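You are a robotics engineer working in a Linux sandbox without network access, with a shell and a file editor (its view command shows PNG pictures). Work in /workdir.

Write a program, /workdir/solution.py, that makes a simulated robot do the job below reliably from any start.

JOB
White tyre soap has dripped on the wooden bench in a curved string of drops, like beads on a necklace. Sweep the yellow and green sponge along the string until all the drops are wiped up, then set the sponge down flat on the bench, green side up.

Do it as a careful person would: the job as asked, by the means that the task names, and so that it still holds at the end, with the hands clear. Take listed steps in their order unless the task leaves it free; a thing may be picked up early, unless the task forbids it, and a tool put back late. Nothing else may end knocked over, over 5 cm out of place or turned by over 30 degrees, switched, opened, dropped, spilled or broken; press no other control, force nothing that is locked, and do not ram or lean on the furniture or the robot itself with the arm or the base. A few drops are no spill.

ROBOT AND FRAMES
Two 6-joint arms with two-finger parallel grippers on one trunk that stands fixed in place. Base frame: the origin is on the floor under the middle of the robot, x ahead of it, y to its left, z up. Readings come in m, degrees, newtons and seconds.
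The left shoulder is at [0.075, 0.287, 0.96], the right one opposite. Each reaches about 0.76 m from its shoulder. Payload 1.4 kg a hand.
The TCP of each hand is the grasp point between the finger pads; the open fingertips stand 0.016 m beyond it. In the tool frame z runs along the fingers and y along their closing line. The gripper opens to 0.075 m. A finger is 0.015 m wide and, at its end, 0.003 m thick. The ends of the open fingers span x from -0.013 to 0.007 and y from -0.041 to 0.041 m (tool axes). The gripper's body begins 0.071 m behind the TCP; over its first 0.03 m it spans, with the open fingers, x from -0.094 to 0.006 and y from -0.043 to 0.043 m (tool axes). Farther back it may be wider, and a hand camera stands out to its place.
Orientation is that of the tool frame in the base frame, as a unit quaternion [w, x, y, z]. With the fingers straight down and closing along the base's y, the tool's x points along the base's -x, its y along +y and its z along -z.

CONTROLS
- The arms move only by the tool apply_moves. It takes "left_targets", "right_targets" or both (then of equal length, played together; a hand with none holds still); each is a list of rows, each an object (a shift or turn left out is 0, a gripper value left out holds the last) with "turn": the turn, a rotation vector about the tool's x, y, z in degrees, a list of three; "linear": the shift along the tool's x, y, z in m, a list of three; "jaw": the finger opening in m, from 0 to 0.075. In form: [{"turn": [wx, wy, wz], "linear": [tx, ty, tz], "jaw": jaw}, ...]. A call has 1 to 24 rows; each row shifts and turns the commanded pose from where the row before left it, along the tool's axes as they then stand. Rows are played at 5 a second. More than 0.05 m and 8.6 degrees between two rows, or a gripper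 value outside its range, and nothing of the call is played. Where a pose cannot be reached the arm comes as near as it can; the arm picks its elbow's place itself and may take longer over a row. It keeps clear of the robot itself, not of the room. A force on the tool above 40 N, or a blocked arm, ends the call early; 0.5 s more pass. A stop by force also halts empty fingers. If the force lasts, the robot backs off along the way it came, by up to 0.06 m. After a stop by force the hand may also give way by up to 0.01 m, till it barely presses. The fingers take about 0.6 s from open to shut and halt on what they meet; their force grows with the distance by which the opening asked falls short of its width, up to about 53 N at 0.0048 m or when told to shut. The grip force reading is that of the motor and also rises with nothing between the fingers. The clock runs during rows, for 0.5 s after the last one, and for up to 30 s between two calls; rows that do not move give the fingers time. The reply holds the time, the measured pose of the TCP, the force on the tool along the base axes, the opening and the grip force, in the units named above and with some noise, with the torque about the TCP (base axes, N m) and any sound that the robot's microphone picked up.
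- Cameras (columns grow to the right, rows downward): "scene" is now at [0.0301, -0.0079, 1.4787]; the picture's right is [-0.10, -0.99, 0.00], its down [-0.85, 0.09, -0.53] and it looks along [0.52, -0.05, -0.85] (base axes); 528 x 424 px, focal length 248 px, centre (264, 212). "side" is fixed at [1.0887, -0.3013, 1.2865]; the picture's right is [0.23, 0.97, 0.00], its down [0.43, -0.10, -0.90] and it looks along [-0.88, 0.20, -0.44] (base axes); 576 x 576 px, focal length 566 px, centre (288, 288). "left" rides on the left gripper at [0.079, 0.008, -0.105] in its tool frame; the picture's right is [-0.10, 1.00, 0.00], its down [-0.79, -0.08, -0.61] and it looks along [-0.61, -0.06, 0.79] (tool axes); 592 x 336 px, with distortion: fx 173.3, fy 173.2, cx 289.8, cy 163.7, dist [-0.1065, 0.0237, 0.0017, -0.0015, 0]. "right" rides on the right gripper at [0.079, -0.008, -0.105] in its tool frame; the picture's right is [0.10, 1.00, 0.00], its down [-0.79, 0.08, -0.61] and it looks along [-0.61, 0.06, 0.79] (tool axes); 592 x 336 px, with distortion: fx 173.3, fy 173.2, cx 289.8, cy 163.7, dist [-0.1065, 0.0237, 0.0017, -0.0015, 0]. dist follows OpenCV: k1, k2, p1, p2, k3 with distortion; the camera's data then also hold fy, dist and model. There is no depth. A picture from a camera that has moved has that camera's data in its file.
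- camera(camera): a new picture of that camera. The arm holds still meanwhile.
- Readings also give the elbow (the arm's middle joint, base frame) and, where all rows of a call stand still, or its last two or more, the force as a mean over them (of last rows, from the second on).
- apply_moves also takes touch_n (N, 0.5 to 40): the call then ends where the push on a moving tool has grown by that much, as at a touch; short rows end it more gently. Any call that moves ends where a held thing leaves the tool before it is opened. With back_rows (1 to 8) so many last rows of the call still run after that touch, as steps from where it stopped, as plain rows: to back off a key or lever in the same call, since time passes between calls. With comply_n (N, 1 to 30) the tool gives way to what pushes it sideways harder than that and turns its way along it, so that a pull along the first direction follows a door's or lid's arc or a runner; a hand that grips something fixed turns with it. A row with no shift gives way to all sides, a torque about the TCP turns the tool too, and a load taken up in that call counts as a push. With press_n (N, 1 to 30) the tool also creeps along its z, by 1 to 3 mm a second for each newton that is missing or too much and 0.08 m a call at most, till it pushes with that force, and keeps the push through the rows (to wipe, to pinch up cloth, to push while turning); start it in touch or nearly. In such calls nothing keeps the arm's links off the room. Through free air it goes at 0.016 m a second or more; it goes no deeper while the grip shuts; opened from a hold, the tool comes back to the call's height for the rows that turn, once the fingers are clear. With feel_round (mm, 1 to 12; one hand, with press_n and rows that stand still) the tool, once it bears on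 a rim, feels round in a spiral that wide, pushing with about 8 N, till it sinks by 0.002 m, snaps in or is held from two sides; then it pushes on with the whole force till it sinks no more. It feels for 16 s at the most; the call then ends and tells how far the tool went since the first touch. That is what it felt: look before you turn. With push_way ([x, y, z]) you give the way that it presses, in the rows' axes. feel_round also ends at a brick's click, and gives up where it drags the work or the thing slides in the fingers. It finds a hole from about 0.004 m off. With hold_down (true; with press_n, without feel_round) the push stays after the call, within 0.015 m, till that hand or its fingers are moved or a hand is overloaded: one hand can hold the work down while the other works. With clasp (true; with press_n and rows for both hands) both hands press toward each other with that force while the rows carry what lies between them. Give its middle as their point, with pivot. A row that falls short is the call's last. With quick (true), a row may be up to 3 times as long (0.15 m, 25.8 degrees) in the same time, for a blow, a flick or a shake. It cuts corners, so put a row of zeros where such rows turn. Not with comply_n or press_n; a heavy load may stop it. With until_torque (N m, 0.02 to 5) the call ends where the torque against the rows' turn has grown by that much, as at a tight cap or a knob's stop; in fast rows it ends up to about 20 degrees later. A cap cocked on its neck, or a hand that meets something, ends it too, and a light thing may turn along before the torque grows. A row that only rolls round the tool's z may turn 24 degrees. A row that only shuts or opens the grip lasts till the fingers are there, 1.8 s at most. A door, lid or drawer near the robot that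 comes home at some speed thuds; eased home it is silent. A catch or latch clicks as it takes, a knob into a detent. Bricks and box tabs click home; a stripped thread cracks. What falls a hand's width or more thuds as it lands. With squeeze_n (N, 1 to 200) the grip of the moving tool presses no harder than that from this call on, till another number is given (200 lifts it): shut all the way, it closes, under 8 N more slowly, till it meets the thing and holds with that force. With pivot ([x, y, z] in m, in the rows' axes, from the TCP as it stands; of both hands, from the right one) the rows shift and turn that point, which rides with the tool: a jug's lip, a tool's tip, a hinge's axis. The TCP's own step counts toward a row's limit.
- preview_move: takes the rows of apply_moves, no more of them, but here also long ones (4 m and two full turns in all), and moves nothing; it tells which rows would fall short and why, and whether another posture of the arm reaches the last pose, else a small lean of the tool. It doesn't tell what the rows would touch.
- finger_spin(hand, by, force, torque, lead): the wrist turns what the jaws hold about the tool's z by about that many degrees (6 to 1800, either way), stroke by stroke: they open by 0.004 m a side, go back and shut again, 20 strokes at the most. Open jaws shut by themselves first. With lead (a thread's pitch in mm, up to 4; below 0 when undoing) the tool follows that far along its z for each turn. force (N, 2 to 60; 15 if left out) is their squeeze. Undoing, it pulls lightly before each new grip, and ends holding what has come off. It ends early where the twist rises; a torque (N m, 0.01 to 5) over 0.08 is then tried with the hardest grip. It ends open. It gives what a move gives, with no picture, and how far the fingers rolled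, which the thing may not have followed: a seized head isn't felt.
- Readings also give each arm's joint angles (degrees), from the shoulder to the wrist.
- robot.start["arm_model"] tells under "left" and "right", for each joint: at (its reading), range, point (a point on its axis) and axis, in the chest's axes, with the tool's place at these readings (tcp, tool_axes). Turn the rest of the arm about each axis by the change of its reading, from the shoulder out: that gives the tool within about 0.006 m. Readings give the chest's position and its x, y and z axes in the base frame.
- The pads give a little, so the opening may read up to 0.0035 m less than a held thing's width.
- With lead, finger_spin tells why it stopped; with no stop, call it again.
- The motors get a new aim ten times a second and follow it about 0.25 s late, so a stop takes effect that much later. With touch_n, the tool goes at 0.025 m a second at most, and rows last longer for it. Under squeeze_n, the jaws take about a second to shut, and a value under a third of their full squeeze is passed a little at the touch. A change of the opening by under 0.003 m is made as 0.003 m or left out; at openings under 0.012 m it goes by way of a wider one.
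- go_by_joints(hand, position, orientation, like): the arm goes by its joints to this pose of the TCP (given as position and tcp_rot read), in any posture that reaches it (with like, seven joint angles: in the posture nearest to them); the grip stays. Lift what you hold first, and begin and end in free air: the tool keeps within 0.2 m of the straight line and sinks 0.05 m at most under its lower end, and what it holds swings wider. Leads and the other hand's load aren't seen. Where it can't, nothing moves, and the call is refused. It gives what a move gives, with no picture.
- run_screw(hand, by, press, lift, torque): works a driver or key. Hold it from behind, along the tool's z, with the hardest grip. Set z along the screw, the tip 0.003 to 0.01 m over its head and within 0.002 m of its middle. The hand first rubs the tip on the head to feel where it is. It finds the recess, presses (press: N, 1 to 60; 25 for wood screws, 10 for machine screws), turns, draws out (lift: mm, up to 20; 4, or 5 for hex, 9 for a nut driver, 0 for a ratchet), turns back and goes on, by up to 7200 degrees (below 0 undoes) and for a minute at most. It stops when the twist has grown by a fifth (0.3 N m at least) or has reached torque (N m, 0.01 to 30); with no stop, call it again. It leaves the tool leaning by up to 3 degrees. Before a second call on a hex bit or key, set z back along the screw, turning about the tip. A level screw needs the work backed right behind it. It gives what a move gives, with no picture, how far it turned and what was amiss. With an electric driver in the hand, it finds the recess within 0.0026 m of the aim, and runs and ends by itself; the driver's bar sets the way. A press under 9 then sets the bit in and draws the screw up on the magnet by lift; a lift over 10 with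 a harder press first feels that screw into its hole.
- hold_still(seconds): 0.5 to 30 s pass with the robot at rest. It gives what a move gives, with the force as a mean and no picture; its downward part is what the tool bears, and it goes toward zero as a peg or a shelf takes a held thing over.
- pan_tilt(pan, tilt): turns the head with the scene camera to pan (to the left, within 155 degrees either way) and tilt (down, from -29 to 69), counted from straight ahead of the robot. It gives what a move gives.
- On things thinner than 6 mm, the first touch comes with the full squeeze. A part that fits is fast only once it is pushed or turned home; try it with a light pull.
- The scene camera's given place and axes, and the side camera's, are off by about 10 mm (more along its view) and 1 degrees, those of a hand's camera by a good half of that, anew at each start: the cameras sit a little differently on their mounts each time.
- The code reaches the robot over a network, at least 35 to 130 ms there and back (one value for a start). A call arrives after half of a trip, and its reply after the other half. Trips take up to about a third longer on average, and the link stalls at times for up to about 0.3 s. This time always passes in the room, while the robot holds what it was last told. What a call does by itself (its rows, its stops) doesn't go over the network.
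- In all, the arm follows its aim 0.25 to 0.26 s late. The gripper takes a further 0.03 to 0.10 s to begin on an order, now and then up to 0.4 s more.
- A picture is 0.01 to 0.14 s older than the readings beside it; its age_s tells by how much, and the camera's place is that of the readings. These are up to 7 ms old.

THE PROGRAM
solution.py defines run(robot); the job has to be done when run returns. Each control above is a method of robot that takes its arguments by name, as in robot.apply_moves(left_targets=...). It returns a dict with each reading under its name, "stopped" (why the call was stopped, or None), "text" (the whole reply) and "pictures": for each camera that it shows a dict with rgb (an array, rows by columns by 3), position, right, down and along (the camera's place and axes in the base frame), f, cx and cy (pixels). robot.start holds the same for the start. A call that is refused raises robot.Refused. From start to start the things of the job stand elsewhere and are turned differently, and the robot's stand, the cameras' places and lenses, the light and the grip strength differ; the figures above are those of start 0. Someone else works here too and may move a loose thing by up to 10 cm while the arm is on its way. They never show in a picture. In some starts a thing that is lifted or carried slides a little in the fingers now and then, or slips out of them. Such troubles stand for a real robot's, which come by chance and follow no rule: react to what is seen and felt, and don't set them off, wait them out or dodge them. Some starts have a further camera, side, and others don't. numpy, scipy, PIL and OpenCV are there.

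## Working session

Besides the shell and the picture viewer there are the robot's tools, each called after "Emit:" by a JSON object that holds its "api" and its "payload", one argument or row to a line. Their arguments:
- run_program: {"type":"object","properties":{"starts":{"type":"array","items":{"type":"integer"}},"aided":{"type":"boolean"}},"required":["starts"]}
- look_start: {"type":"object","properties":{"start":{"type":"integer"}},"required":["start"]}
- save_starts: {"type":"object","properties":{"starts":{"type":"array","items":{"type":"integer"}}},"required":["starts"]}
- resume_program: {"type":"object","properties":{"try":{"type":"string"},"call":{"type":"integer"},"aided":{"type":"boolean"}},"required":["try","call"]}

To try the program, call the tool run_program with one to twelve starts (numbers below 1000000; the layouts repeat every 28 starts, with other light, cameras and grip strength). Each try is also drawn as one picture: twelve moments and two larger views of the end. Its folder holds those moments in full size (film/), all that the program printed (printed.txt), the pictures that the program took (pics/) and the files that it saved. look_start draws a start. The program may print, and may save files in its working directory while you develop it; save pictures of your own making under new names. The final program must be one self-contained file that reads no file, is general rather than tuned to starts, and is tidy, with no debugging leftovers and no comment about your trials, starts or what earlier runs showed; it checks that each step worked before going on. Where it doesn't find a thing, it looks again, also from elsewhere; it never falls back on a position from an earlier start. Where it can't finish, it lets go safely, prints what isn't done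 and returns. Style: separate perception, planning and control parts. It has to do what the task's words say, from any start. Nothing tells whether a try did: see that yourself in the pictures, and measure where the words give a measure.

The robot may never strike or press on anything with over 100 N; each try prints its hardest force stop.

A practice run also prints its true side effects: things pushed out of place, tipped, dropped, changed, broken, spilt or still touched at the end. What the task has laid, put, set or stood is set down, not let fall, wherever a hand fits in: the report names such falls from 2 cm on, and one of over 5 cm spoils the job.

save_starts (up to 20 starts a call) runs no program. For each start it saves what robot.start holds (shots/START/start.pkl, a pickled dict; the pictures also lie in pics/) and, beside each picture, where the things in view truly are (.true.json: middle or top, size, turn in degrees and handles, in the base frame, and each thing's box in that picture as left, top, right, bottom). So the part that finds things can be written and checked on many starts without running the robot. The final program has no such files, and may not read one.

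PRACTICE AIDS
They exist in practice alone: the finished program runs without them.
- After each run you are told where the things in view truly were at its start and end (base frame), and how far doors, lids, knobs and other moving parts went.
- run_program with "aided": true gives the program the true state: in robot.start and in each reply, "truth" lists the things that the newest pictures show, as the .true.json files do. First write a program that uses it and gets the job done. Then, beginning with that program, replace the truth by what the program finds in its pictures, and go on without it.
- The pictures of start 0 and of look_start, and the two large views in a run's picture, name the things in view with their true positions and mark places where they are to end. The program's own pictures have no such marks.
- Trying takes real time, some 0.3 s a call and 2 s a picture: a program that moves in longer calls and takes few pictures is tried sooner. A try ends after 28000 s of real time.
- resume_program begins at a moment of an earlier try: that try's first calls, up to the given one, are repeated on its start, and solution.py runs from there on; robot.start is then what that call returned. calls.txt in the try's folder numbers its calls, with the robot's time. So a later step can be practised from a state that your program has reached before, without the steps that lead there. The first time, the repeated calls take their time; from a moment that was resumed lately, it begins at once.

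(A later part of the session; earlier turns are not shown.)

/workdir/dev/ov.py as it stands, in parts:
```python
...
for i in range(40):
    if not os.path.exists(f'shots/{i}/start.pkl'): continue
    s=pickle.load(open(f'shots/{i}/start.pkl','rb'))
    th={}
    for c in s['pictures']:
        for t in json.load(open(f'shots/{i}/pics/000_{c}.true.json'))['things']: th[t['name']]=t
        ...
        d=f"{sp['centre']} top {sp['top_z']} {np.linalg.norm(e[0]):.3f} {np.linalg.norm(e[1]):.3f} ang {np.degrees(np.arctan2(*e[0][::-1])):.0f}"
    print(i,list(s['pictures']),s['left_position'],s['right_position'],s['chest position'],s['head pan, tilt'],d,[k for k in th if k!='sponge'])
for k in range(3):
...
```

View /workdir/dev/sv0.png

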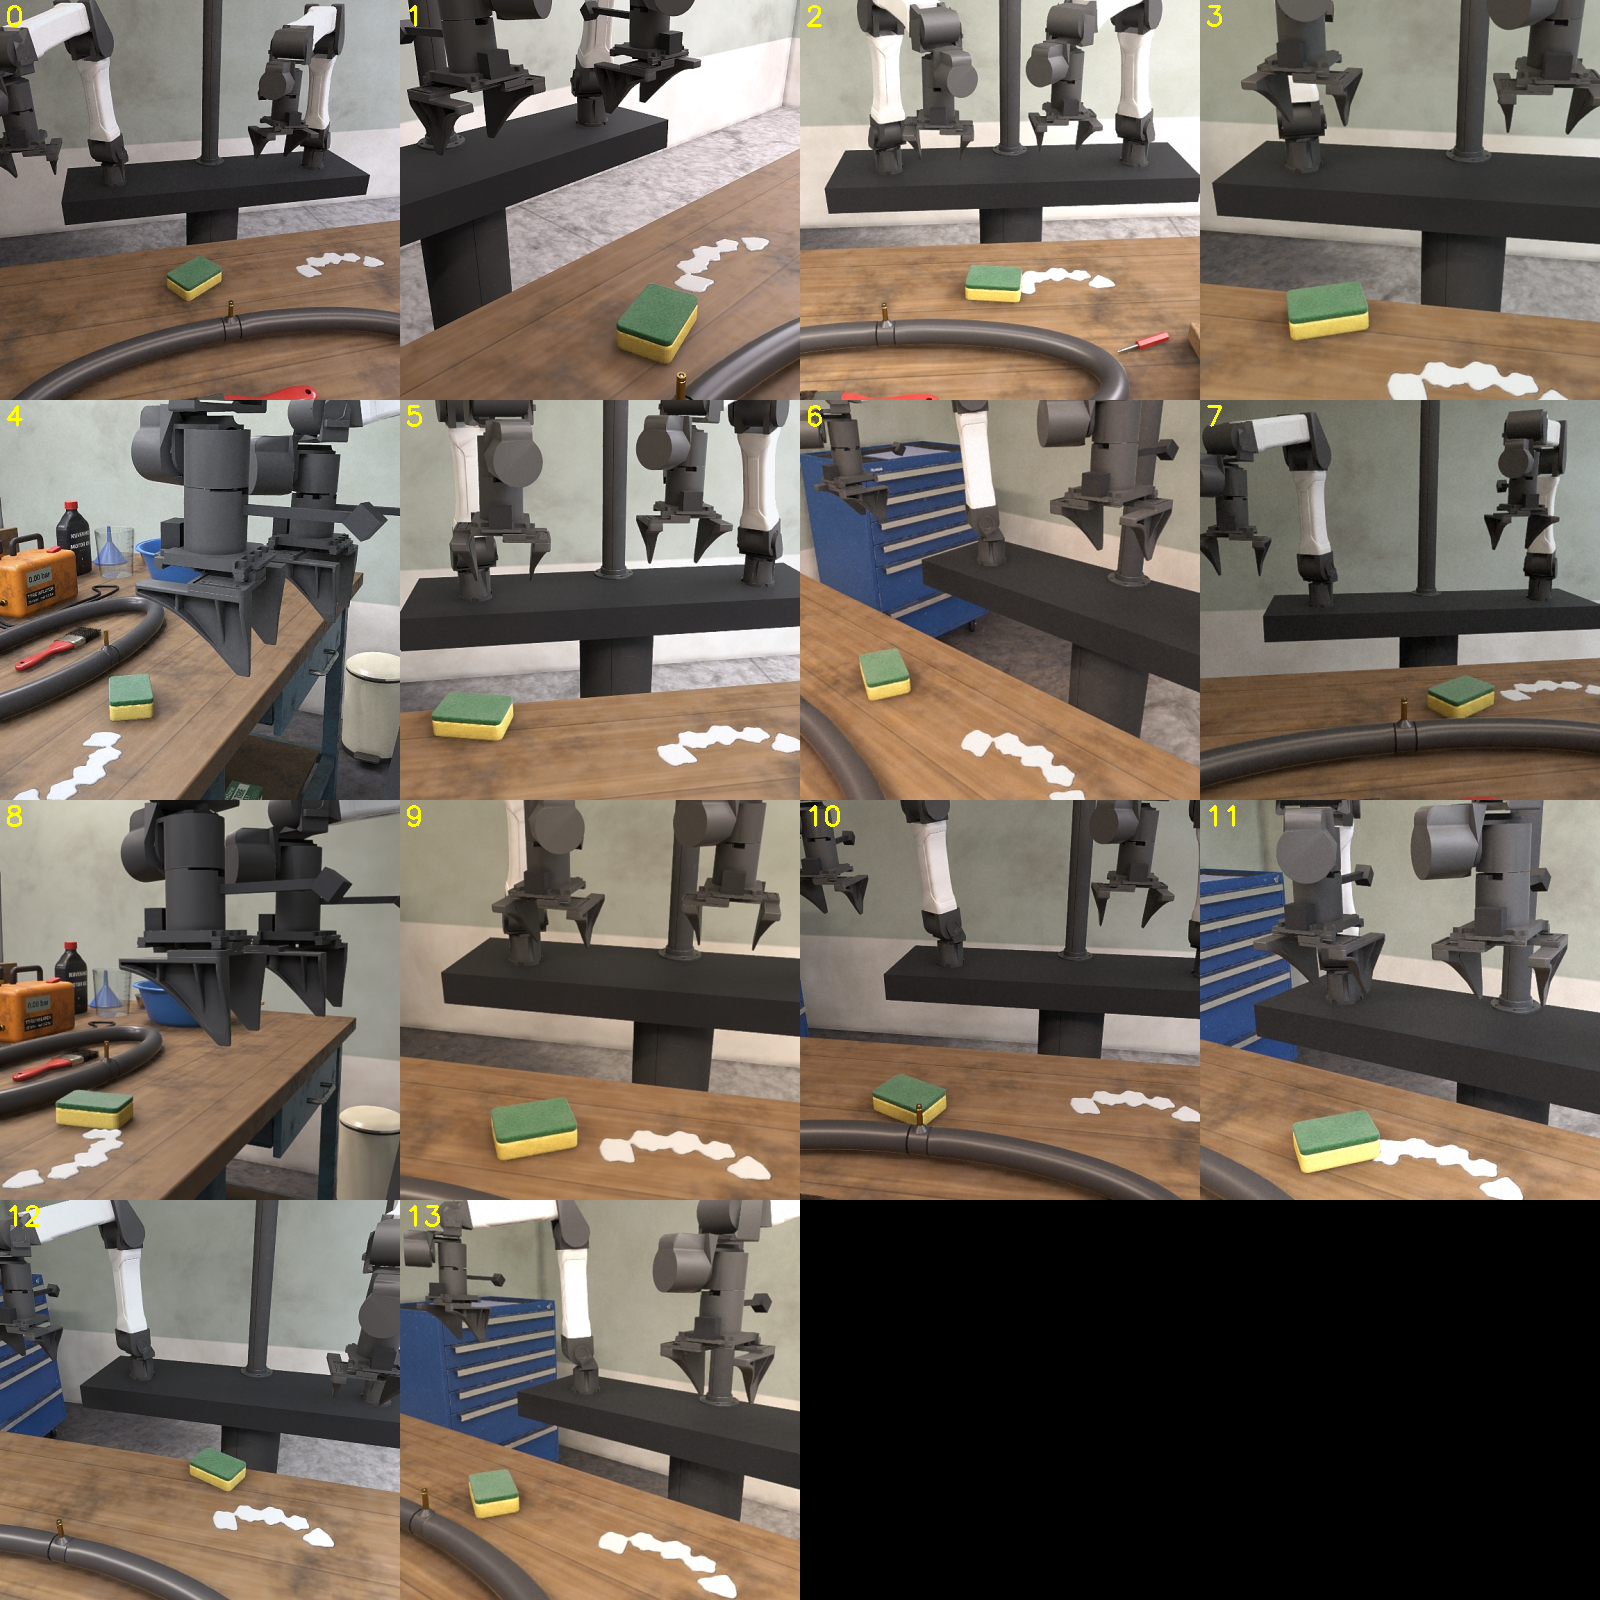

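View /workdir/dev/sv1.png

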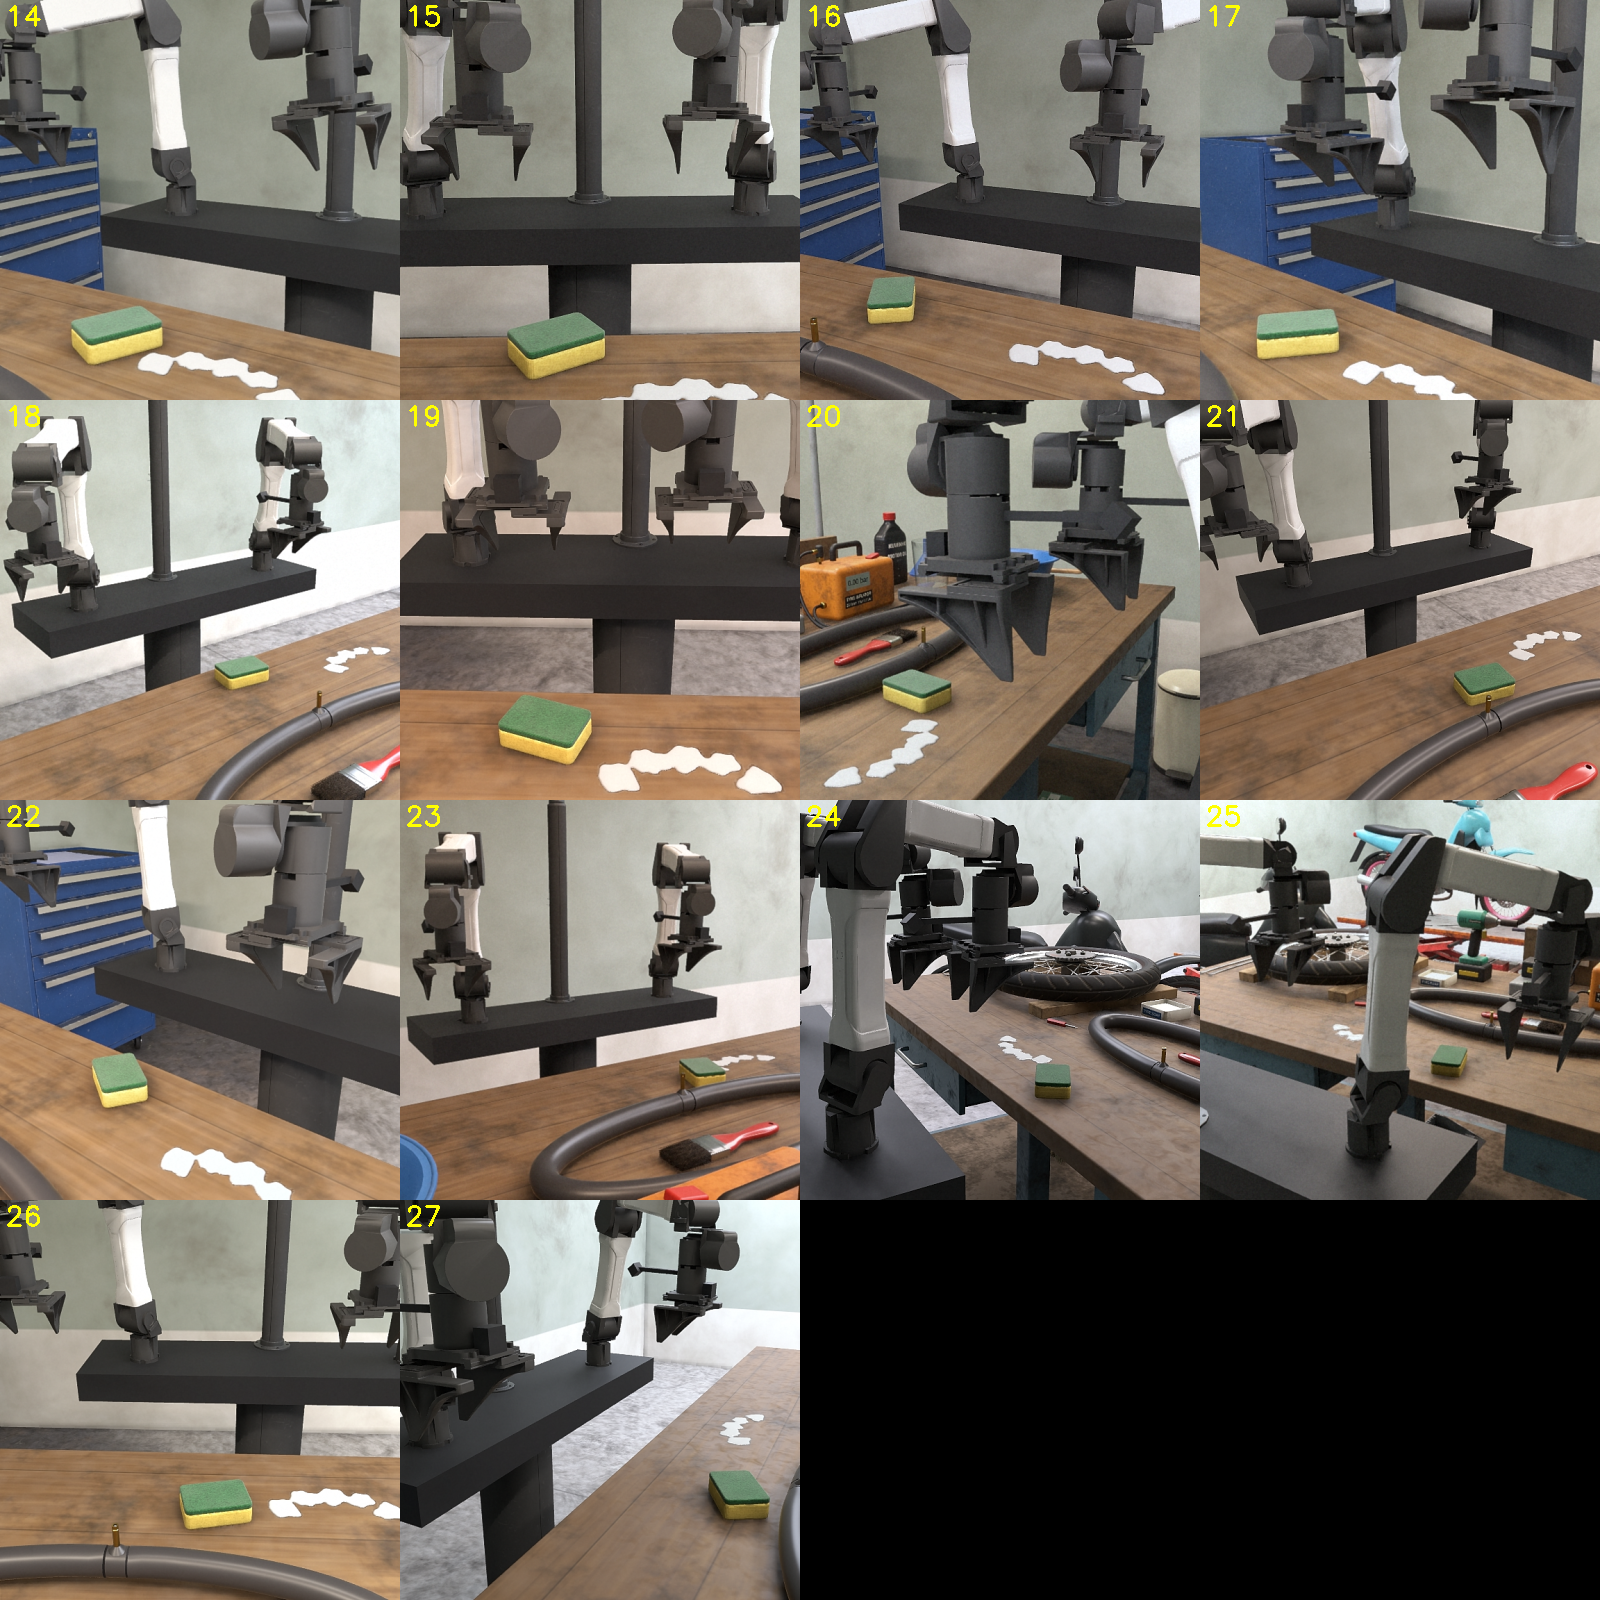

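```bash
cd /workdir; cat > dev/ov3.py <<'E'
import numpy as np,cv2,pickle
ims=[]
for i in range(0,6):
    for c in ('left','right'):
        im=cv2.imread(f'shots/{i}/pics/000_{c}.png')
        cv2.putText(im,f'{i}{c}',(5,25),0,0.9,(0,255,255),2); ims.append(im)
cv2.imwrite(f'dev/hv.png',np.vstack([np.hstack(ims[j:j+2]) for j in range(0,12,2)]))
from scipy.spatial.transform import Rotation as R
for i in range(0,40,3):
    s=pickle.load(open(f'shots/{i}/start.pkl','rb'))
    for h in ('right',):
        p=s['pictures'][h]; q=s[h+'_tcp_rot']; Rm=R.from_quat([*q[1:],q[0]]).as_matrix()
        print(i,h,np.round(Rm.T@(p['position']-s[h+'_position']),4),np.round(Rm.T@p['along'],3),p['f'],p['cx'],p['cy'],p.get('dist'),p['rgb'].shape)
    p=s['pictures']['scene']; print('   ',p['position'],p['f'],p['cx'],p['cy'],p.get('dist'),p['rgb'].shape)
E
python3 dev/ov3.py
```

```text
0 right [ 0.0795 -0.0077 -0.1046] [-0.608  0.058  0.792] 173.3 289.8 163.7 [-0.1065  0.0237  0.0017 -0.0015  0.    ] (336, 592, 3)
    [ 0.0301 -0.0079  1.4787] 247.8 264.0 212.0 None (424, 528, 3)
3 right [ 0.0794 -0.0079 -0.1037] [-0.61   0.062  0.79 ] 173.3 289.8 163.7 [-0.1065  0.0237  0.0017 -0.0015  0.    ] (336, 592, 3)
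    [ 0.021  -0.0057  1.4705] 255.6 264.0 212.0 None (424, 528, 3)
6 right [ 0.0802 -0.0077 -0.1042] [-0.608  0.06   0.791] 173.3 289.8 163.7 [-0.1065  0.0237  0.0017 -0.0015  0.    ] (336, 592, 3)
    [0.0281 0.0153 1.4778] 273.8 264.0 212.0 None (424, 528, 3)
9 right [ 0.08   -0.0081 -0.1044] [-0.609  0.06   0.791] 173.3 289.8 163.7 [-0.1065  0.0237  0.0017 -0.0015  0.    ] (336, 592, 3)
    [ 0.0265 -0.0108  1.4757] 232.8 264.0 212.0 None (424, 528, 3)
12 right [ 0.0797 -0.0079 -0.1045] [-0.61  0.06  0.79] 173.3 289.8 163.7 [-0.1065  0.0237  0.0017 -0.0015  0.    ] (336, 592, 3)
    [ 0.0152 -0.0048  1.4661] 220.8 264.0 212.0 None (424, 528, 3)
15 right [ 0.08   -0.0079 -0.1045] [-0.61  0.06  0.79] 173.3 289.8 163.7 [-0.1065  0.0237  0.0017 -0.0015  0.    ] (336, 592, 3)
    [0.019  0.0173 1.4705] 269.7 264.0 212.0 None (424, 528, 3)
18 right [ 0.0798 -0.0074 -0.1047] [-0.608  0.061  0.791] 173.3 289.8 163.7 [-0.1065  0.0237  0.0017 -0.0015  0.    ] (336, 592, 3)
    [ 0.0336 -0.008   1.4825] 210.5 264.0 212.0 None (424, 528, 3)
21 right [ 0.0796 -0.0077 -0.1046] [-0.609  0.058  0.791] 173.3 289.8 163.7 [-0.1065  0.0237  0.0017 -0.0015  0.    ] (336, 592, 3)
    [ 0.0362 -0.0152  1.4866] 264.9 264.0 212.0 None (424, 528, 3)
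24 right [ 0.0798 -0.0079 -0.1045] [-0.608  0.062  0.791] 173.3 289.8 163.7 [-0.1065  0.0237  0.0017 -0.0015  0.    ] (336, 592, 3)
    [ 0.0297 -0.028   1.4833] 247.6 264.0 212.0 None (424, 528, 3)
27 right [ 0.0796 -0.008  -0.1048] [-0.607  0.06   0.792] 173.3 289.8 163.7 [-0.1065  0.0237  0.0017 -0.0015  0.    ] (336, 592, 3)
    [0.0453 0.0021 1.4973] 245.4 264.0 212.0 None (424, 528, 3)
30 right [ 0.0798 -0.0075 -0.1047] [-0.609  0.06   0.791] 173.3 289.8 163.7 [-0.1065  0.0237  0.0017 -0.0015  0.    ] (336, 592, 3)
    [ 0.0184 -0.0254  1.4721] 237.5 264.0 212.0 None (424, 528, 3)
33 right [ 0.0798 -0.0076 -0.1044] [-0.61   0.061  0.79 ] 173.3 289.8 163.7 [-0.1065  0.0237  0.0017 -0.0015  0.    ] (336, 592, 3)
    [ 0.0282 -0.0031  1.4766] 215.5 264.0 212.0 None (424, 528, 3)
36 right [ 0.0798 -0.0077 -0.1046] [-0.608  0.059  0.792] 173.3 289.8 163.7 [-0.1065  0.0237  0.0017 -0.0015  0.    ] (336, 592, 3)
    [0.0384 0.0305 1.4948] 199.7 264.0 212.0 None (424, 528, 3)
39 right [ 0.0799 -0.0078 -0.1046] [-0.608  0.06   0.792] 173.3 289.8 163.7 [-0.1065  0.0237  0.0017 -0.0015  0.    ] (336, 592, 3)
    [ 0.0148 -0.0257  1.4694] 217.5 264.0 212.0 None (424, 528, 3)
```

View /workdir/dev/hv.png

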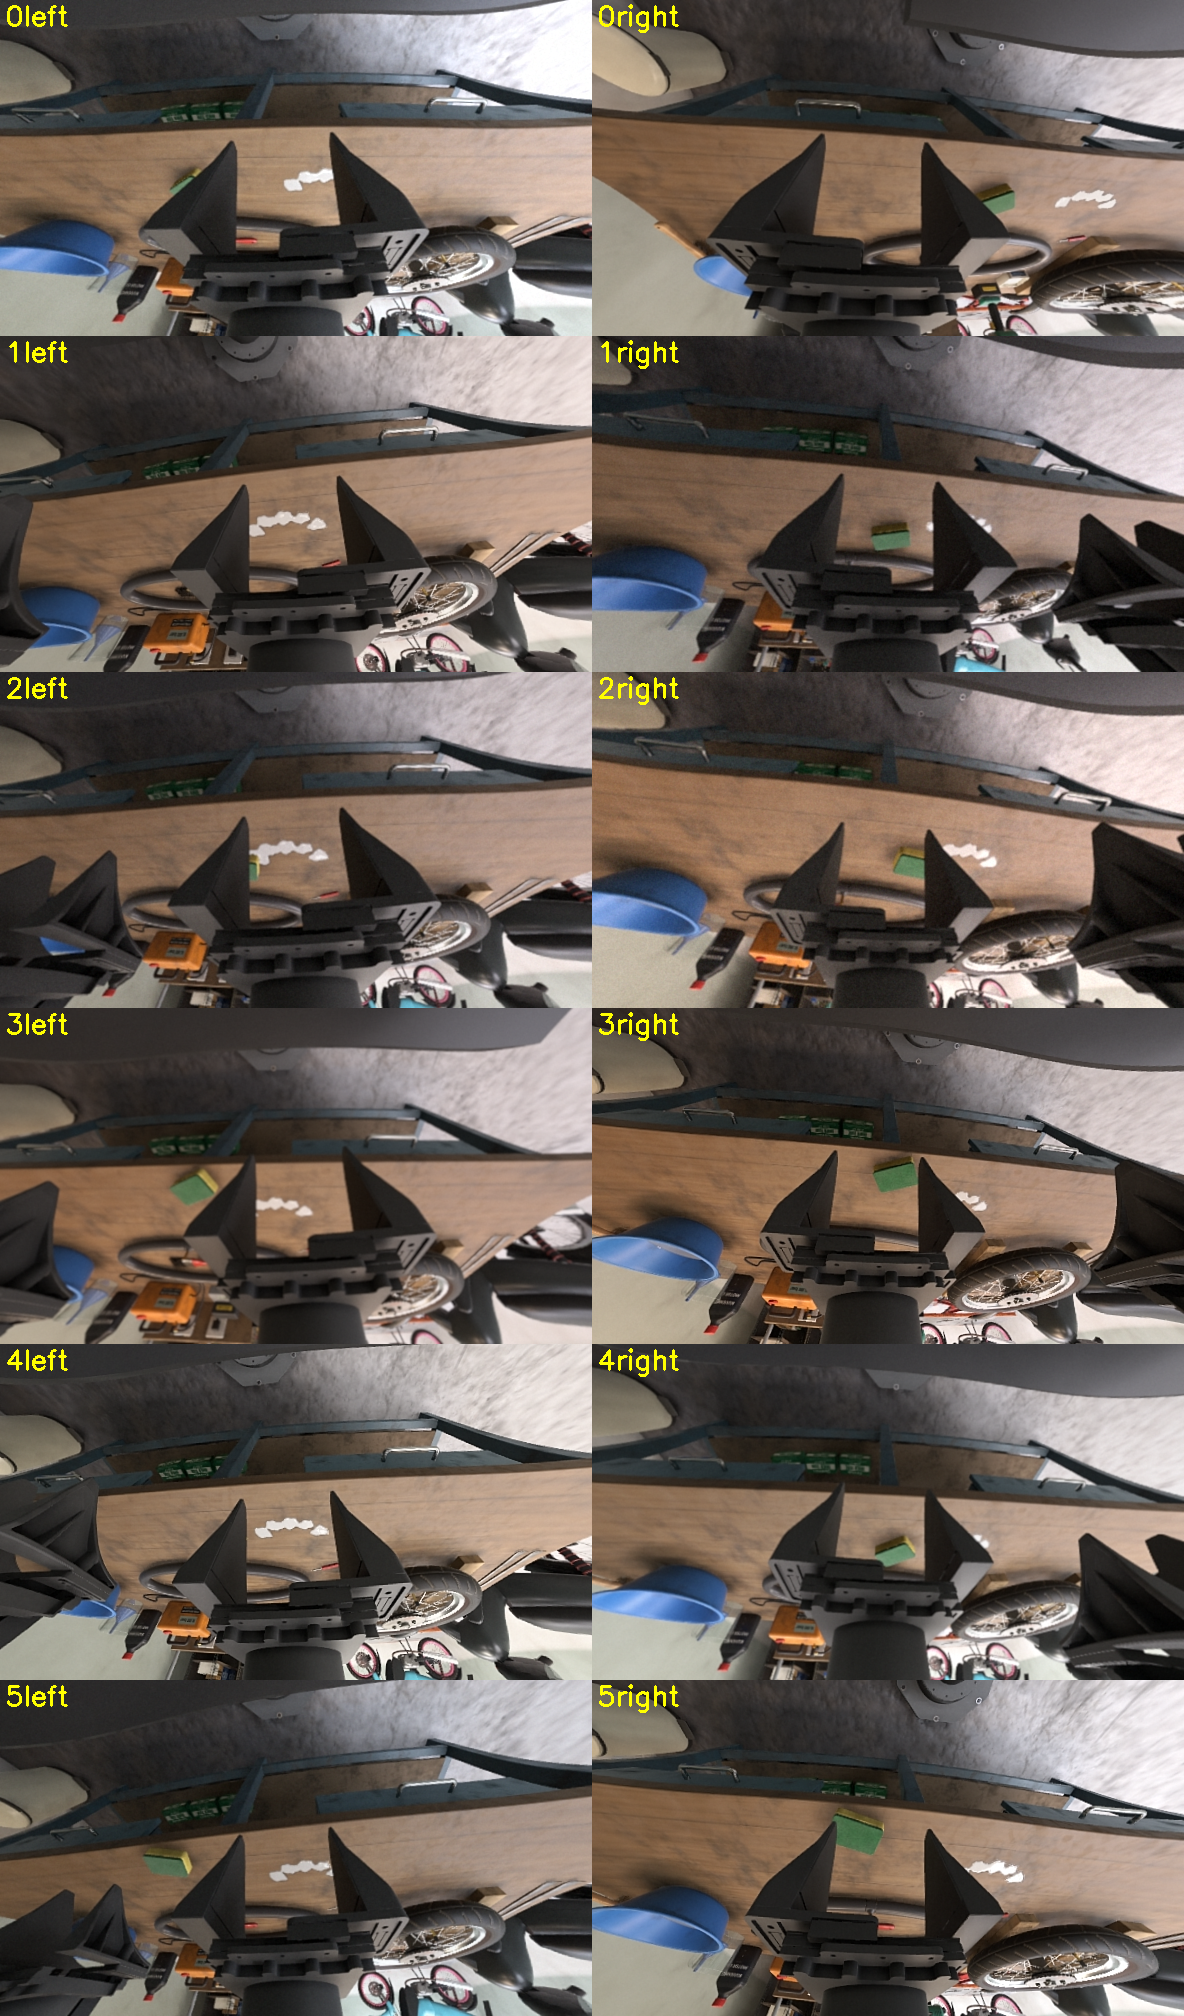

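```bash
cd /workdir; cat > dev/kin.py <<'E'
import numpy as np,pickle
from scipy.spatial.transform import Rotation as Rot
np.set_printoptions(precision=4,suppress=True,linewidth=160)
def load(i): return pickle.load(open(f'/workdir/shots/{i}/start.pkl','rb'))
class Kin:
    def __init__(s,m,chest):
        k=[i for i in range(7) if np.linalg.norm(m['axis'][i])>0.5]
        s.q0=np.radians(np.array(m['at'])[k]); s.lim=np.radians(np.array(m['range'])[k])
        s.pt=np.array(m['point'])[k]+chest; s.ax=np.array(m['axis'])[k]; s.ax/=np.linalg.norm(s.ax,axis=1)[:,None]
        s.p=np.array(m['tcp'])+chest; s.R=Rot.from_matrix(np.array(m['tool_axes']).T).as_matrix()
    def fk(s,q,full=False):
        R=np.eye(3);t=np.zeros(3);P=[];A=[]
        for i in range(6):
            P.append(R@s.pt[i]+t);A.append(R@s.ax[i])
            Ri=Rot.from_rotvec(s.ax[i]*(q[i]-s.q0[i])).as_matrix()
            t=t+R@(s.pt[i]-Ri@s.pt[i]);R=R@Ri
        return (R@s.p+t,R@s.R,np.array(P),np.array(A)) if full else (R@s.p+t,R@s.R)
if __name__=='__main__':
    for i in (0,1,2,3):
      s=load(i)
      for h in ('left','right'):
        k=Kin(s['arm_model'][h],np.array(s['chest position']))
        p,R,P,A=k.fk(np.radians([0,0,90,90,90,0]),True)
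        print(h,p,'\n',R,'\n',P,'\n',A) if i==0 else print(h,p,R[:,2],R[:,0])
E
python3 dev/kin.py
```

```text
left [0.2811 0.3    1.0435] 
 [[-1.     -0.0002 -0.0002]
 [-0.0002  1.      0.    ]
 [ 0.0002  0.     -1.    ]] 
 [[0.0601 0.3    0.9189]
 [0.0801 0.3    0.9598]
 [0.0801 0.3    1.2238]
 [0.3252 0.3    1.2838]
 [0.3646 0.3    1.2097]
 [0.3251 0.3    1.1744]] 
 [[ 0.      0.     -1.    ]
 [-0.      1.      0.    ]
 [-0.      1.     -0.    ]
 [-0.      1.     -0.    ]
 [ 1.      0.0001 -0.0001]
 [ 0.0002 -0.0001  1.    ]]
right [ 0.2811 -0.3     1.0435] 
 [[-1.     -0.0001 -0.    ]
 [-0.0001  1.     -0.0001]
 [ 0.     -0.0001 -1.    ]] 
 [[ 0.0601 -0.3     0.9189]
 [ 0.0801 -0.3     0.9598]
 [ 0.0801 -0.2999  1.2238]
 [ 0.3251 -0.2999  1.2838]
 [ 0.3646 -0.3     1.2098]
 [ 0.3251 -0.3     1.1745]] 
 [[ 0.      0.      1.    ]
 [-0.0001  1.      0.    ]
 [-0.0001  1.     -0.    ]
 [-0.0001  1.     -0.    ]
 [-1.     -0.0001 -0.    ]
 [-0.     -0.     -1.    ]]
left [0.281  0.3001 1.0437] [-0.      0.0001 -1.    ] [-1.     -0.0001  0.    ]
right [ 0.281  -0.2999  1.0437] [ 0.0003 -0.     -1.    ] [-1.      0.0001 -0.0003]
left [0.2811 0.3001 1.0437] [-0.  0. -1.] [-1. -0.  0.]
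right [ 0.2811 -0.3     1.0437] [ 0.0001  0.     -1.    ] [-1.     -0.     -0.0001]
left [0.2809 0.3001 1.0436] [-0.0001  0.0001 -1.    ] [-1.     -0.0001  0.0001]
right [ 0.2809 -0.2999  1.0437] [ 0.0001  0.     -1.    ] [-1.      0.     -0.0001]
```

```bash
cd /workdir; cat > dev/ortho.py <<'E'
import numpy as np,cv2,pickle,json
def project(p,P):
    d=P-p['position']; x=d@p['right'];y=d@p['down'];z=d@p['along']
    z=np.where(z>1e-3,z,np.nan); x=x/z;y=y/z
    if 'dist' in p:
        k1,k2,p1,p2,k3=p['dist']; r=x*x+y*y; f=1+k1*r+k2*r*r+k3*r**3
        x,y=x*f+2*p1*x*y+p2*(r+2*x*x),y*f+p1*(r+2*y*y)+2*p2*x*y
    return np.stack([p['f']*x+p['cx'],p.get('fy',p['f'])*y+p['cy']],-1)
def ortho(p,z=0.8,x0=0.75,x1=0.2,y0=0.35,y1=-0.4,res=0.002):
    X,Y=np.meshgrid(np.arange(x0,x1,-res),np.arange(y0,y1,-res),indexing='ij')
    uv=np.nan_to_num(project(p,np.stack([X,Y,X*0+z],-1)),nan=-9).astype(np.float32)-0.5
    return cv2.remap(p['rgb'],uv[...,0],uv[...,1],cv2.INTER_LINEAR)
if __name__=='__main__':
  ims=[]
  for i in range(28):
    s=pickle.load(open(f'shots/{i}/start.pkl','rb'))
    im=ortho(s['pictures']['side'])[...,::-1].copy()
    for x in (0.3,0.4,0.5,0.6,0.7): cv2.line(im,(0,int((0.75-x)/0.002)),(375,int((0.75-x)/0.002)),(255,255,0),1)
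    for y in (-0.3,-0.2,-0.1,0,0.1,0.2,0.3): cv2.line(im,(int((0.35-y)/0.002),0),(int((0.35-y)/0.002),275),(0,0,255) if y==0 else (255,255,0),1)
    cv2.putText(im,str(i),(5,25),0,0.9,(0,255,255),2); ims.append(im)
  cv2.imwrite('dev/or.png',np.vstack([np.hstack(ims[j:j+4]) for j in range(0,28,4)]))
E
python3 dev/ortho.py
```

```text
(no output)
```

View /workdir/dev/or.png

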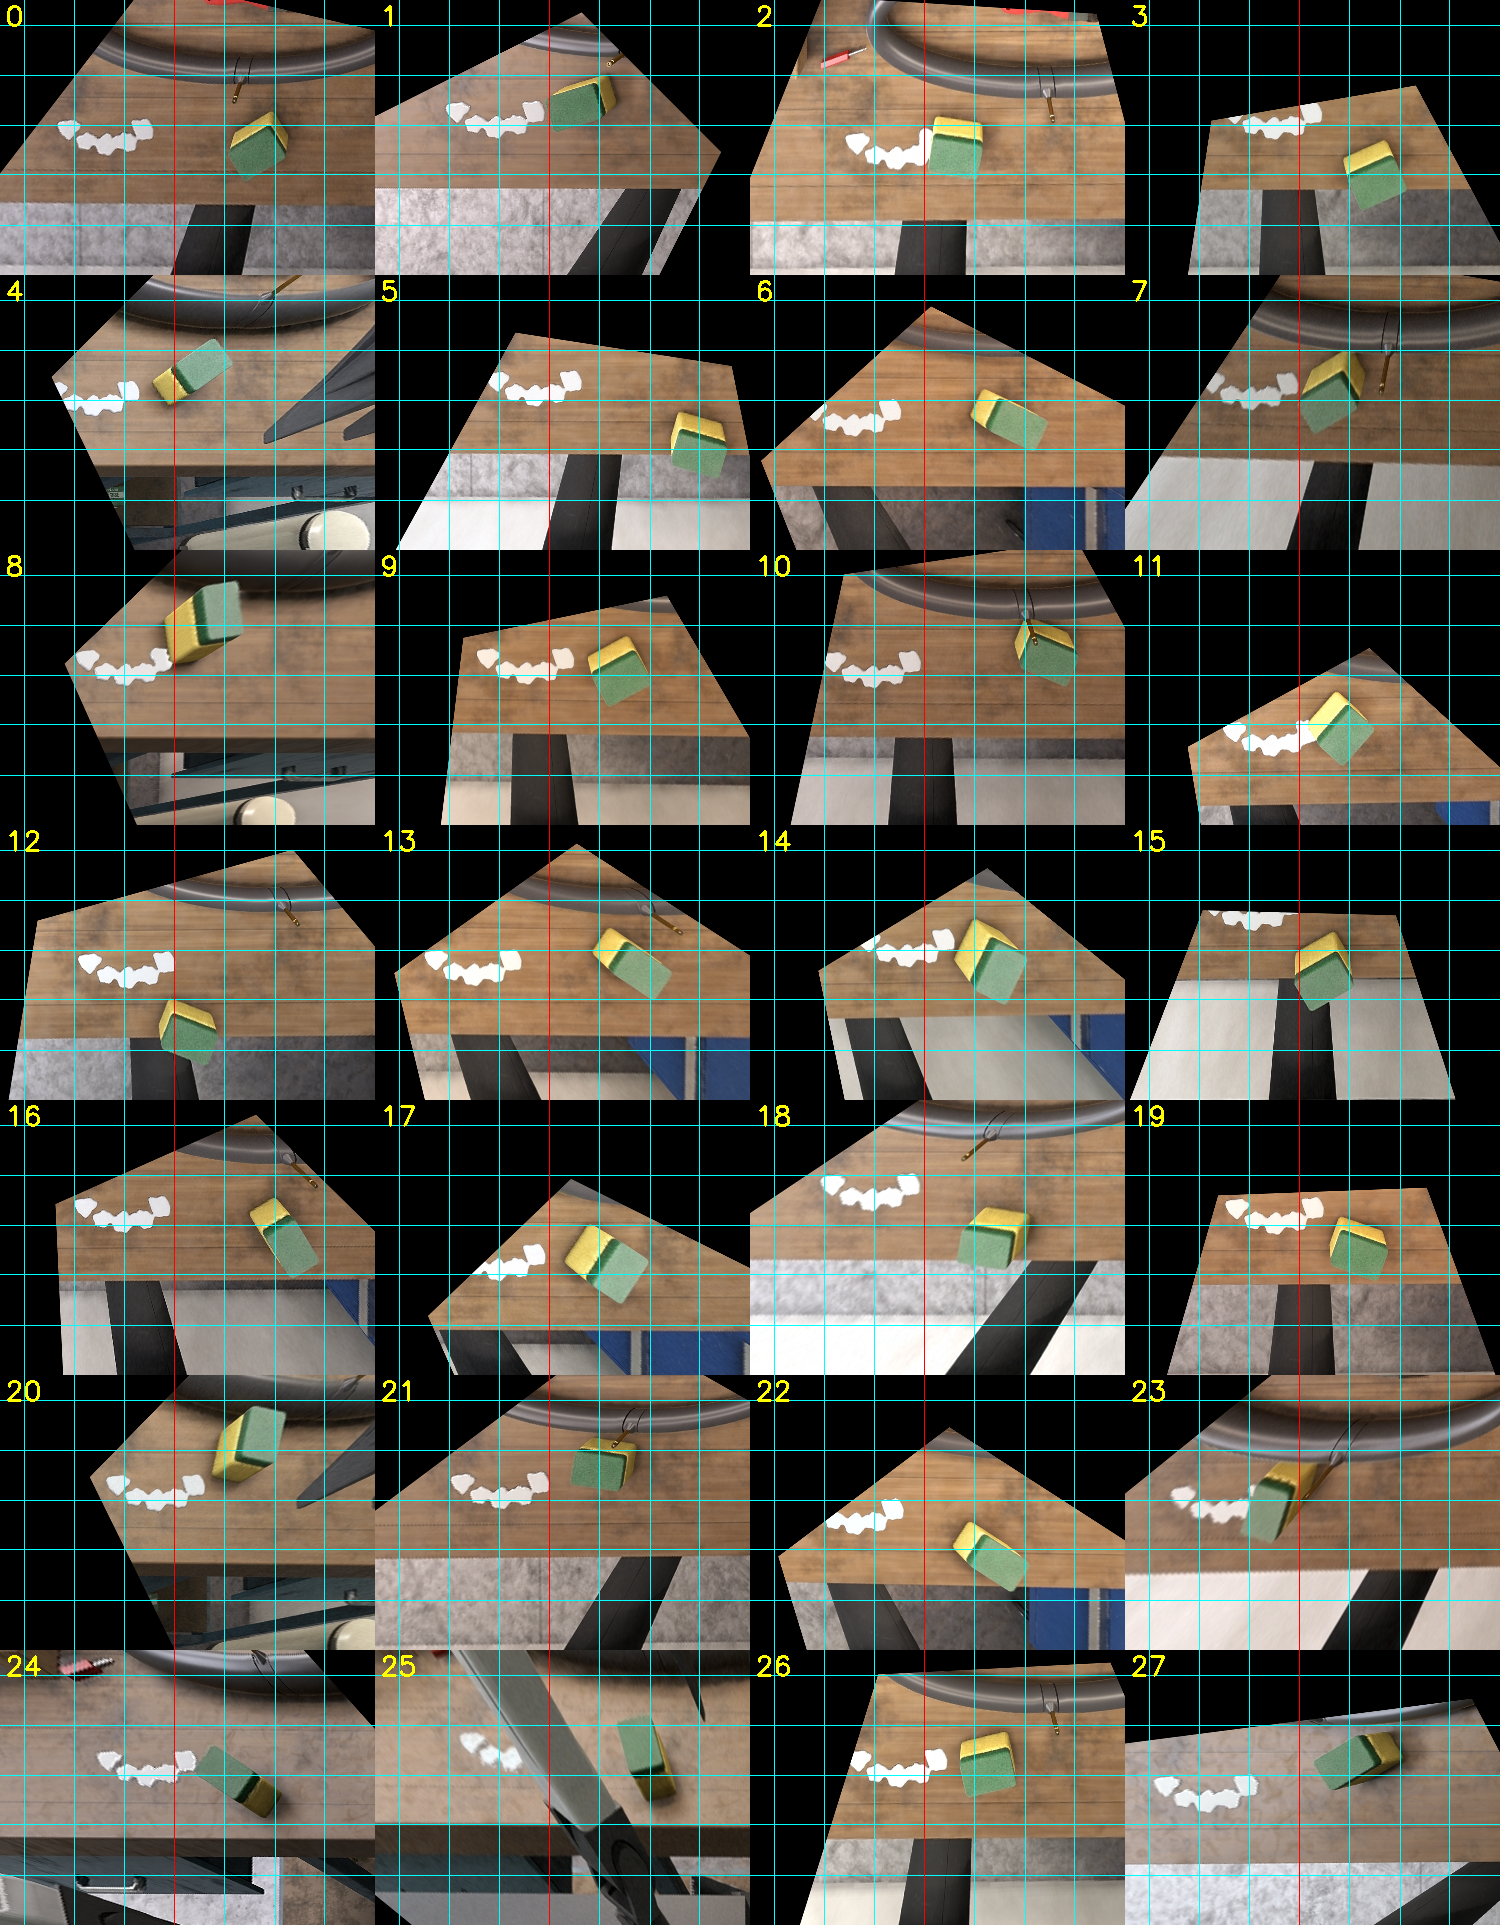

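```bash
cd /workdir; cat > dev/lib.py <<'E'
import numpy as np,pickle,cv2
from scipy.spatial.transform import Rotation as Rot
np.set_printoptions(precision=4,suppress=True,linewidth=160)
def qm(q): return Rot.from_quat([*q[1:],q[0]]).as_matrix()
def toolR(yaw,pitch=0,roll=0):
    return Rot.from_euler('ZYX',[yaw,-pitch,roll],degrees=True).as_matrix()@np.diag([-1.,1,-1])
class Rec:
    def __init__(s,robot):
        s.r=robot; s.log=[('start',{},robot.start)]; s.last=robot.start
        s.cmd={h:(np.array(robot.start[h+'_position']),qm(robot.start[h+'_tcp_rot'])) for h in('left','right')}
    def call(s,name,**k):
        o=getattr(s.r,name)(**k); s.log.append((name,k,o))
        if 'left_position' in o: s.last=o
        return o
    def save(s): pickle.dump(s.log,open('log.pkl','wb'))
    def pose(s,h): return np.array(s.last[h+'_position']),qm(s.last[h+'_tcp_rot'])
    def show(s,h,tag=''):
        p,R=s.pose(h); c,C=s.cmd[h]; o=s.last
        print(f"[{len(s.log)-1}] {tag} t={o['clock']} p={p} d={1000*(p-c)} dr={np.degrees(Rot.from_matrix(R@C.T).as_rotvec()).round(1)} F={o[h+'_ft_force']} T={o[h+'_torque']} op={o[h+'_opening']} g={o[h+'_grip_force']} q={o[h+'_joint angles']} stop={o['stopped']} pics={list(o['pictures'])}")
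    def path(s,h,poses,step=0.03,ang=6,jaw=None,tag='',**k):
        rows=[];p,R=s.cmd[h]
        for p1,R1 in poses:
            p1=np.array(p1,float)
            w=Rot.from_matrix(R.T@R1).as_rotvec()
            n=int(max(1,np.ceil(np.linalg.norm(p1-p)/step),np.ceil(np.degrees(np.linalg.norm(w))/ang)))
            d=(p1-p)/n
            for i in range(n):
                r={'linear':(R.T@d).tolist(),'turn':np.degrees(w/n).tolist()}
                if jaw is not None:r['jaw']=jaw
                rows.append(r);R=R@Rot.from_rotvec(w/n).as_matrix()
            p=p1
        s.cmd[h]=(p,R)
        for i in range(0,len(rows),24):
            o=s.call('apply_moves',**{h+'_targets':rows[i:i+24]},**k)
        s.show(h,tag);return o
    def go(s,h,p,R,**k): return s.path(h,[(p,R)],**k)
E
cat > dev/e1.py <<'E'
def run(robot):
    r=Rec(robot)
    try: main(r,robot)
    finally: r.save()
def main(r,robot):
    sp=[t for t in robot.start['truth'] if t['name']=='sponge'][0]; print(sp)
    c=np.array(sp['corners'])[:,:2]; e=max([c[1]-c[0],c[2]-c[1]],key=np.linalg.norm)
    yaw=(np.degrees(np.arctan2(e[1],e[0]))+70)%180-70
    o=r.go('right',*r.cmd['right'],tag='zero'); print(o['text'])
    r.go('right',*r.cmd['right'],tag='zero')
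    r.go('left',[0.24,0.45,1.02],toolR(30),tag='park')
    r.go('left',*r.cmd['left'],tag='zero')
    r.go('left',*r.cmd['left'],tag='zero')
    r.go('right',[0.24,-0.45,1.02],toolR(-30),tag='park')
    o=r.call('pan_tilt',pan=0,tilt=55);print(o['text'],list(o['pictures']))
    o=r.call('camera',camera='scene');print(o['text'])
    h='right';C=np.array(sp['centre']);R=toolR(yaw,0)
    r.go(h,[C[0],C[1],1.0],R,tag='above'); r.call('camera',camera=h); r.call('camera',camera='scene')
    for z in (0.93,0.89,0.865):
        r.go(h,[C[0],C[1],z],R,tag='down'); r.call('camera',camera=h)
    r.call('camera',camera='side'); r.call('camera',camera='scene')
    p,_=r.pose(h); off=r.cmd[h][0]-p
    r.go(h,np.array([C[0],C[1],0.828])+off,R,step=0.01,tag='grasp'); r.call('camera',camera=h); r.call('camera',camera='side')
    r.go(h,*r.cmd[h],jaw=0.0,squeeze_n=15,tag='shut'); r.call('camera',camera=h); r.call('camera',camera='side')
    r.go(h,r.cmd[h][0]+[0,0,0.04],R,tag='lift'); r.call('camera',camera=h); r.call('camera',camera='side')
    R=toolR(40,0)
    r.go(h,[0.45,0.02,0.865],R,tag='carry'); r.call('camera',camera=h); r.call('camera',camera='side')
    o=r.go(h,[0.45,0.02,0.81],R,step=0.005,touch_n=5,tag='touch');print(o['text']); r.call('camera',camera=h); r.call('camera',camera='side')
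    r.go(h,*r.cmd[h],tag='zero')
    r.go(h,*r.cmd[h],tag='zero')
E
cat dev/lib.py dev/e1.py > solution.py
```

```text
(no output)
```

Emit:
{"api": "run_program", "payload": {
  "starts": [0],
  "aided": true
}}

```text
start 0: the program ran to its end; ended at 34 s after 36 calls; force stops 0; side effects: sponge is still touched; sponge was laid on the spill, not wiped over it; picture: runs/003_start0/film.png
truly, at the start (base frame, m): sponge middle [0.476, -0.166, 0.816]; right bench drawer middle [0.488, -0.57, 0.685], slid to 0.0 (shut 0.0, open 0.33)
truly, at the end (base frame, m): sponge middle [0.366, -0.043, 0.816]; new inner tube valve middle [0.624, -0.14, 0.836], turned -90.0 degrees; new inner tube middle [0.744, -0.14, 0.819]; soap brush middle [0.76, -0.17, 0.808], turned -90.0 degrees; red valve tool middle [0.66, 0.249, 0.806], turned -70.0 degrees; left bench drawer middle [0.488, 0.47, 0.685], slid to 0.0 (shut 0.0, open 0.33); thirteenth length of the rear tyre bead middle [0.667, 0.505, 0.898], turned to -0.0 degrees (shut 0.0, open 85.0)
truly, parts that move: right bench drawer slides from 0 (shut) to 330 (open) mm: 0 at the start, 0 to 0 on the way, 0 at the end; left bench drawer slides from 0 (shut) to 330 (open) mm: 0 at the start, 0 to 0 on the way, 0 at the end; thirteenth length of the rear tyre bead turns from 0 (shut) to 85 (open) degrees: -0 at the start, -0 to -0 on the way, -0 at the end
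7  17.7] dr=[-0.6  0.9  5.8] F=[-9.1, -4.4, 7.6] T=[0.12, -0.14, -0.04] op=0.0746 g=0.0 q=[12.3, 42.7, 0.0, 78.3, 59.9, 90.4, 65.6] stop=None pics=[]
[23] shut t=24.0 p=[ 0.473  -0.1643  0.8389] d=[-50.  -56.6  17.8] dr=[ 0.2 -2.   5.7] F=[-3.9, -2.3, 5.0] T=[0.04, -0.06, -0.03] op=0.0042 g=9.6 q=[12.9, 43.2, 0.0, 77.3, 57.6, 90.1, 66.3] stop=None pics=[]
[26] lift t=25.2 p=[ 0.4649 -0.1643  0.8567] d=[-58.1 -56.6  -4.4] dr=[-0.2  0.6  5.9] F=[-2.5, -1.8, -2.3] T=[0.0, -0.07, -0.03] op=0.0039 g=9.6 q=[13.1, 42.9, 0.0, 73.8, 63.9, 90.1, 66.3] stop=None pics=[]
[29] carry t=29.5 p=[ 0.3835 -0.0426  0.8689] d=[-66.5 -62.6   3.9] dr=[ 0.5 -0.7  5.3] F=[2.8, 2.1, 1.3] T=[-0.04, 0.04, -0.04] op=0.0039 g=9.8 q=[39.2, 44.4, 0.0, 68.2, 66.6, 90.0, -6.1] stop=None pics=[]
[32] touch t=32.1 p=[ 0.386  -0.0426  0.8425] d=[-64.  -62.6  32.5] dr=[ 0.3 -1.4  5.5] F=[0.2, -1.2, 1.1] T=[-0.02, 0.01, 0.0] op=0.0039 g=9.7 q=[39.2, 45.7, 0.0, 71.9, 61.1, 90.6, -6.3] stop=stopped in row 9 (right hand): the force on the tool changed by as much as was asked; the commanded pose now lies on the row's line, as far along as the tool got pics=[]
clock: 32.1
left_position: [0.2398, 0.448, 1.0192]
left_tcp_rot: [-0.001, -0.258, 0.966, 0.003]
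left_ft_force: [-0.3, 0.0, 0.3]
left_torque: [-0.01, 0.0, 0.02]
left_opening: 0.0749
left_grip_force: 0.1
left_joint angles: [-37.7, 1.4, 0.0, 94.2, 84.4, 90.4, -7.8]
left_elbow: [0.081, 0.3159, 1.2241]
right_position: [0.386, -0.0426, 0.8425]
right_tcp_rot: [0.012, -0.387, 0.922, -0.002]
right_ft_force: [0.2, -1.2, 1.1]
right_torque: [-0.02, 0.01, 0.0]
right_opening: 0.0039
right_grip_force: 9.7
right_joint angles: [39.2, 45.7, 0.0, 71.9, 61.1, 90.6, -6.3]
right_elbow: [0.2221, -0.1679, 1.1439]
right joints allow a turn about the tool's z of: [130.0, -110.0]
chest position: [0.0001, -0.0, 0.9598]
chest axes: [[1.0, 0.0, 0.0], [0.0, 1.0, 0.0], [0.0, 0.0, 1.0]]
head pan, tilt: [0.0, 55.0]
stopped in row 9 (right hand): the force on the tool changed by as much as was asked; the commanded pose now lies on the row's line, as far along as the tool got
[35] zero t=33.1 p=[ 0.386  -0.0425  0.8425] d=[-64.  -62.5  32.5] dr=[ 0.3 -1.4  5.5] F=[0.2, 0.6, 0.5] T=[-0.03, 0.0, -0.01] op=0.0039 g=9.3 q=[39.2, 45.7, 0.0, 71.9, 61.1, 90.6, -6.3] stop=None pics=[]
[36] zero t=34.0 p=[ 0.386  -0.0425  0.8425] d=[-64.  -62.5  32.5] dr=[ 0.3 -1.4  5.5] F=[0.9, -0.4, 1.3] T=[-0.03, 0.0, 0.0] op=0.0039 g=9.0 q=[39.2, 45.7, 0.0, 71.9, 61.1, 90.6, -6.3] stop=None pics=[]
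```

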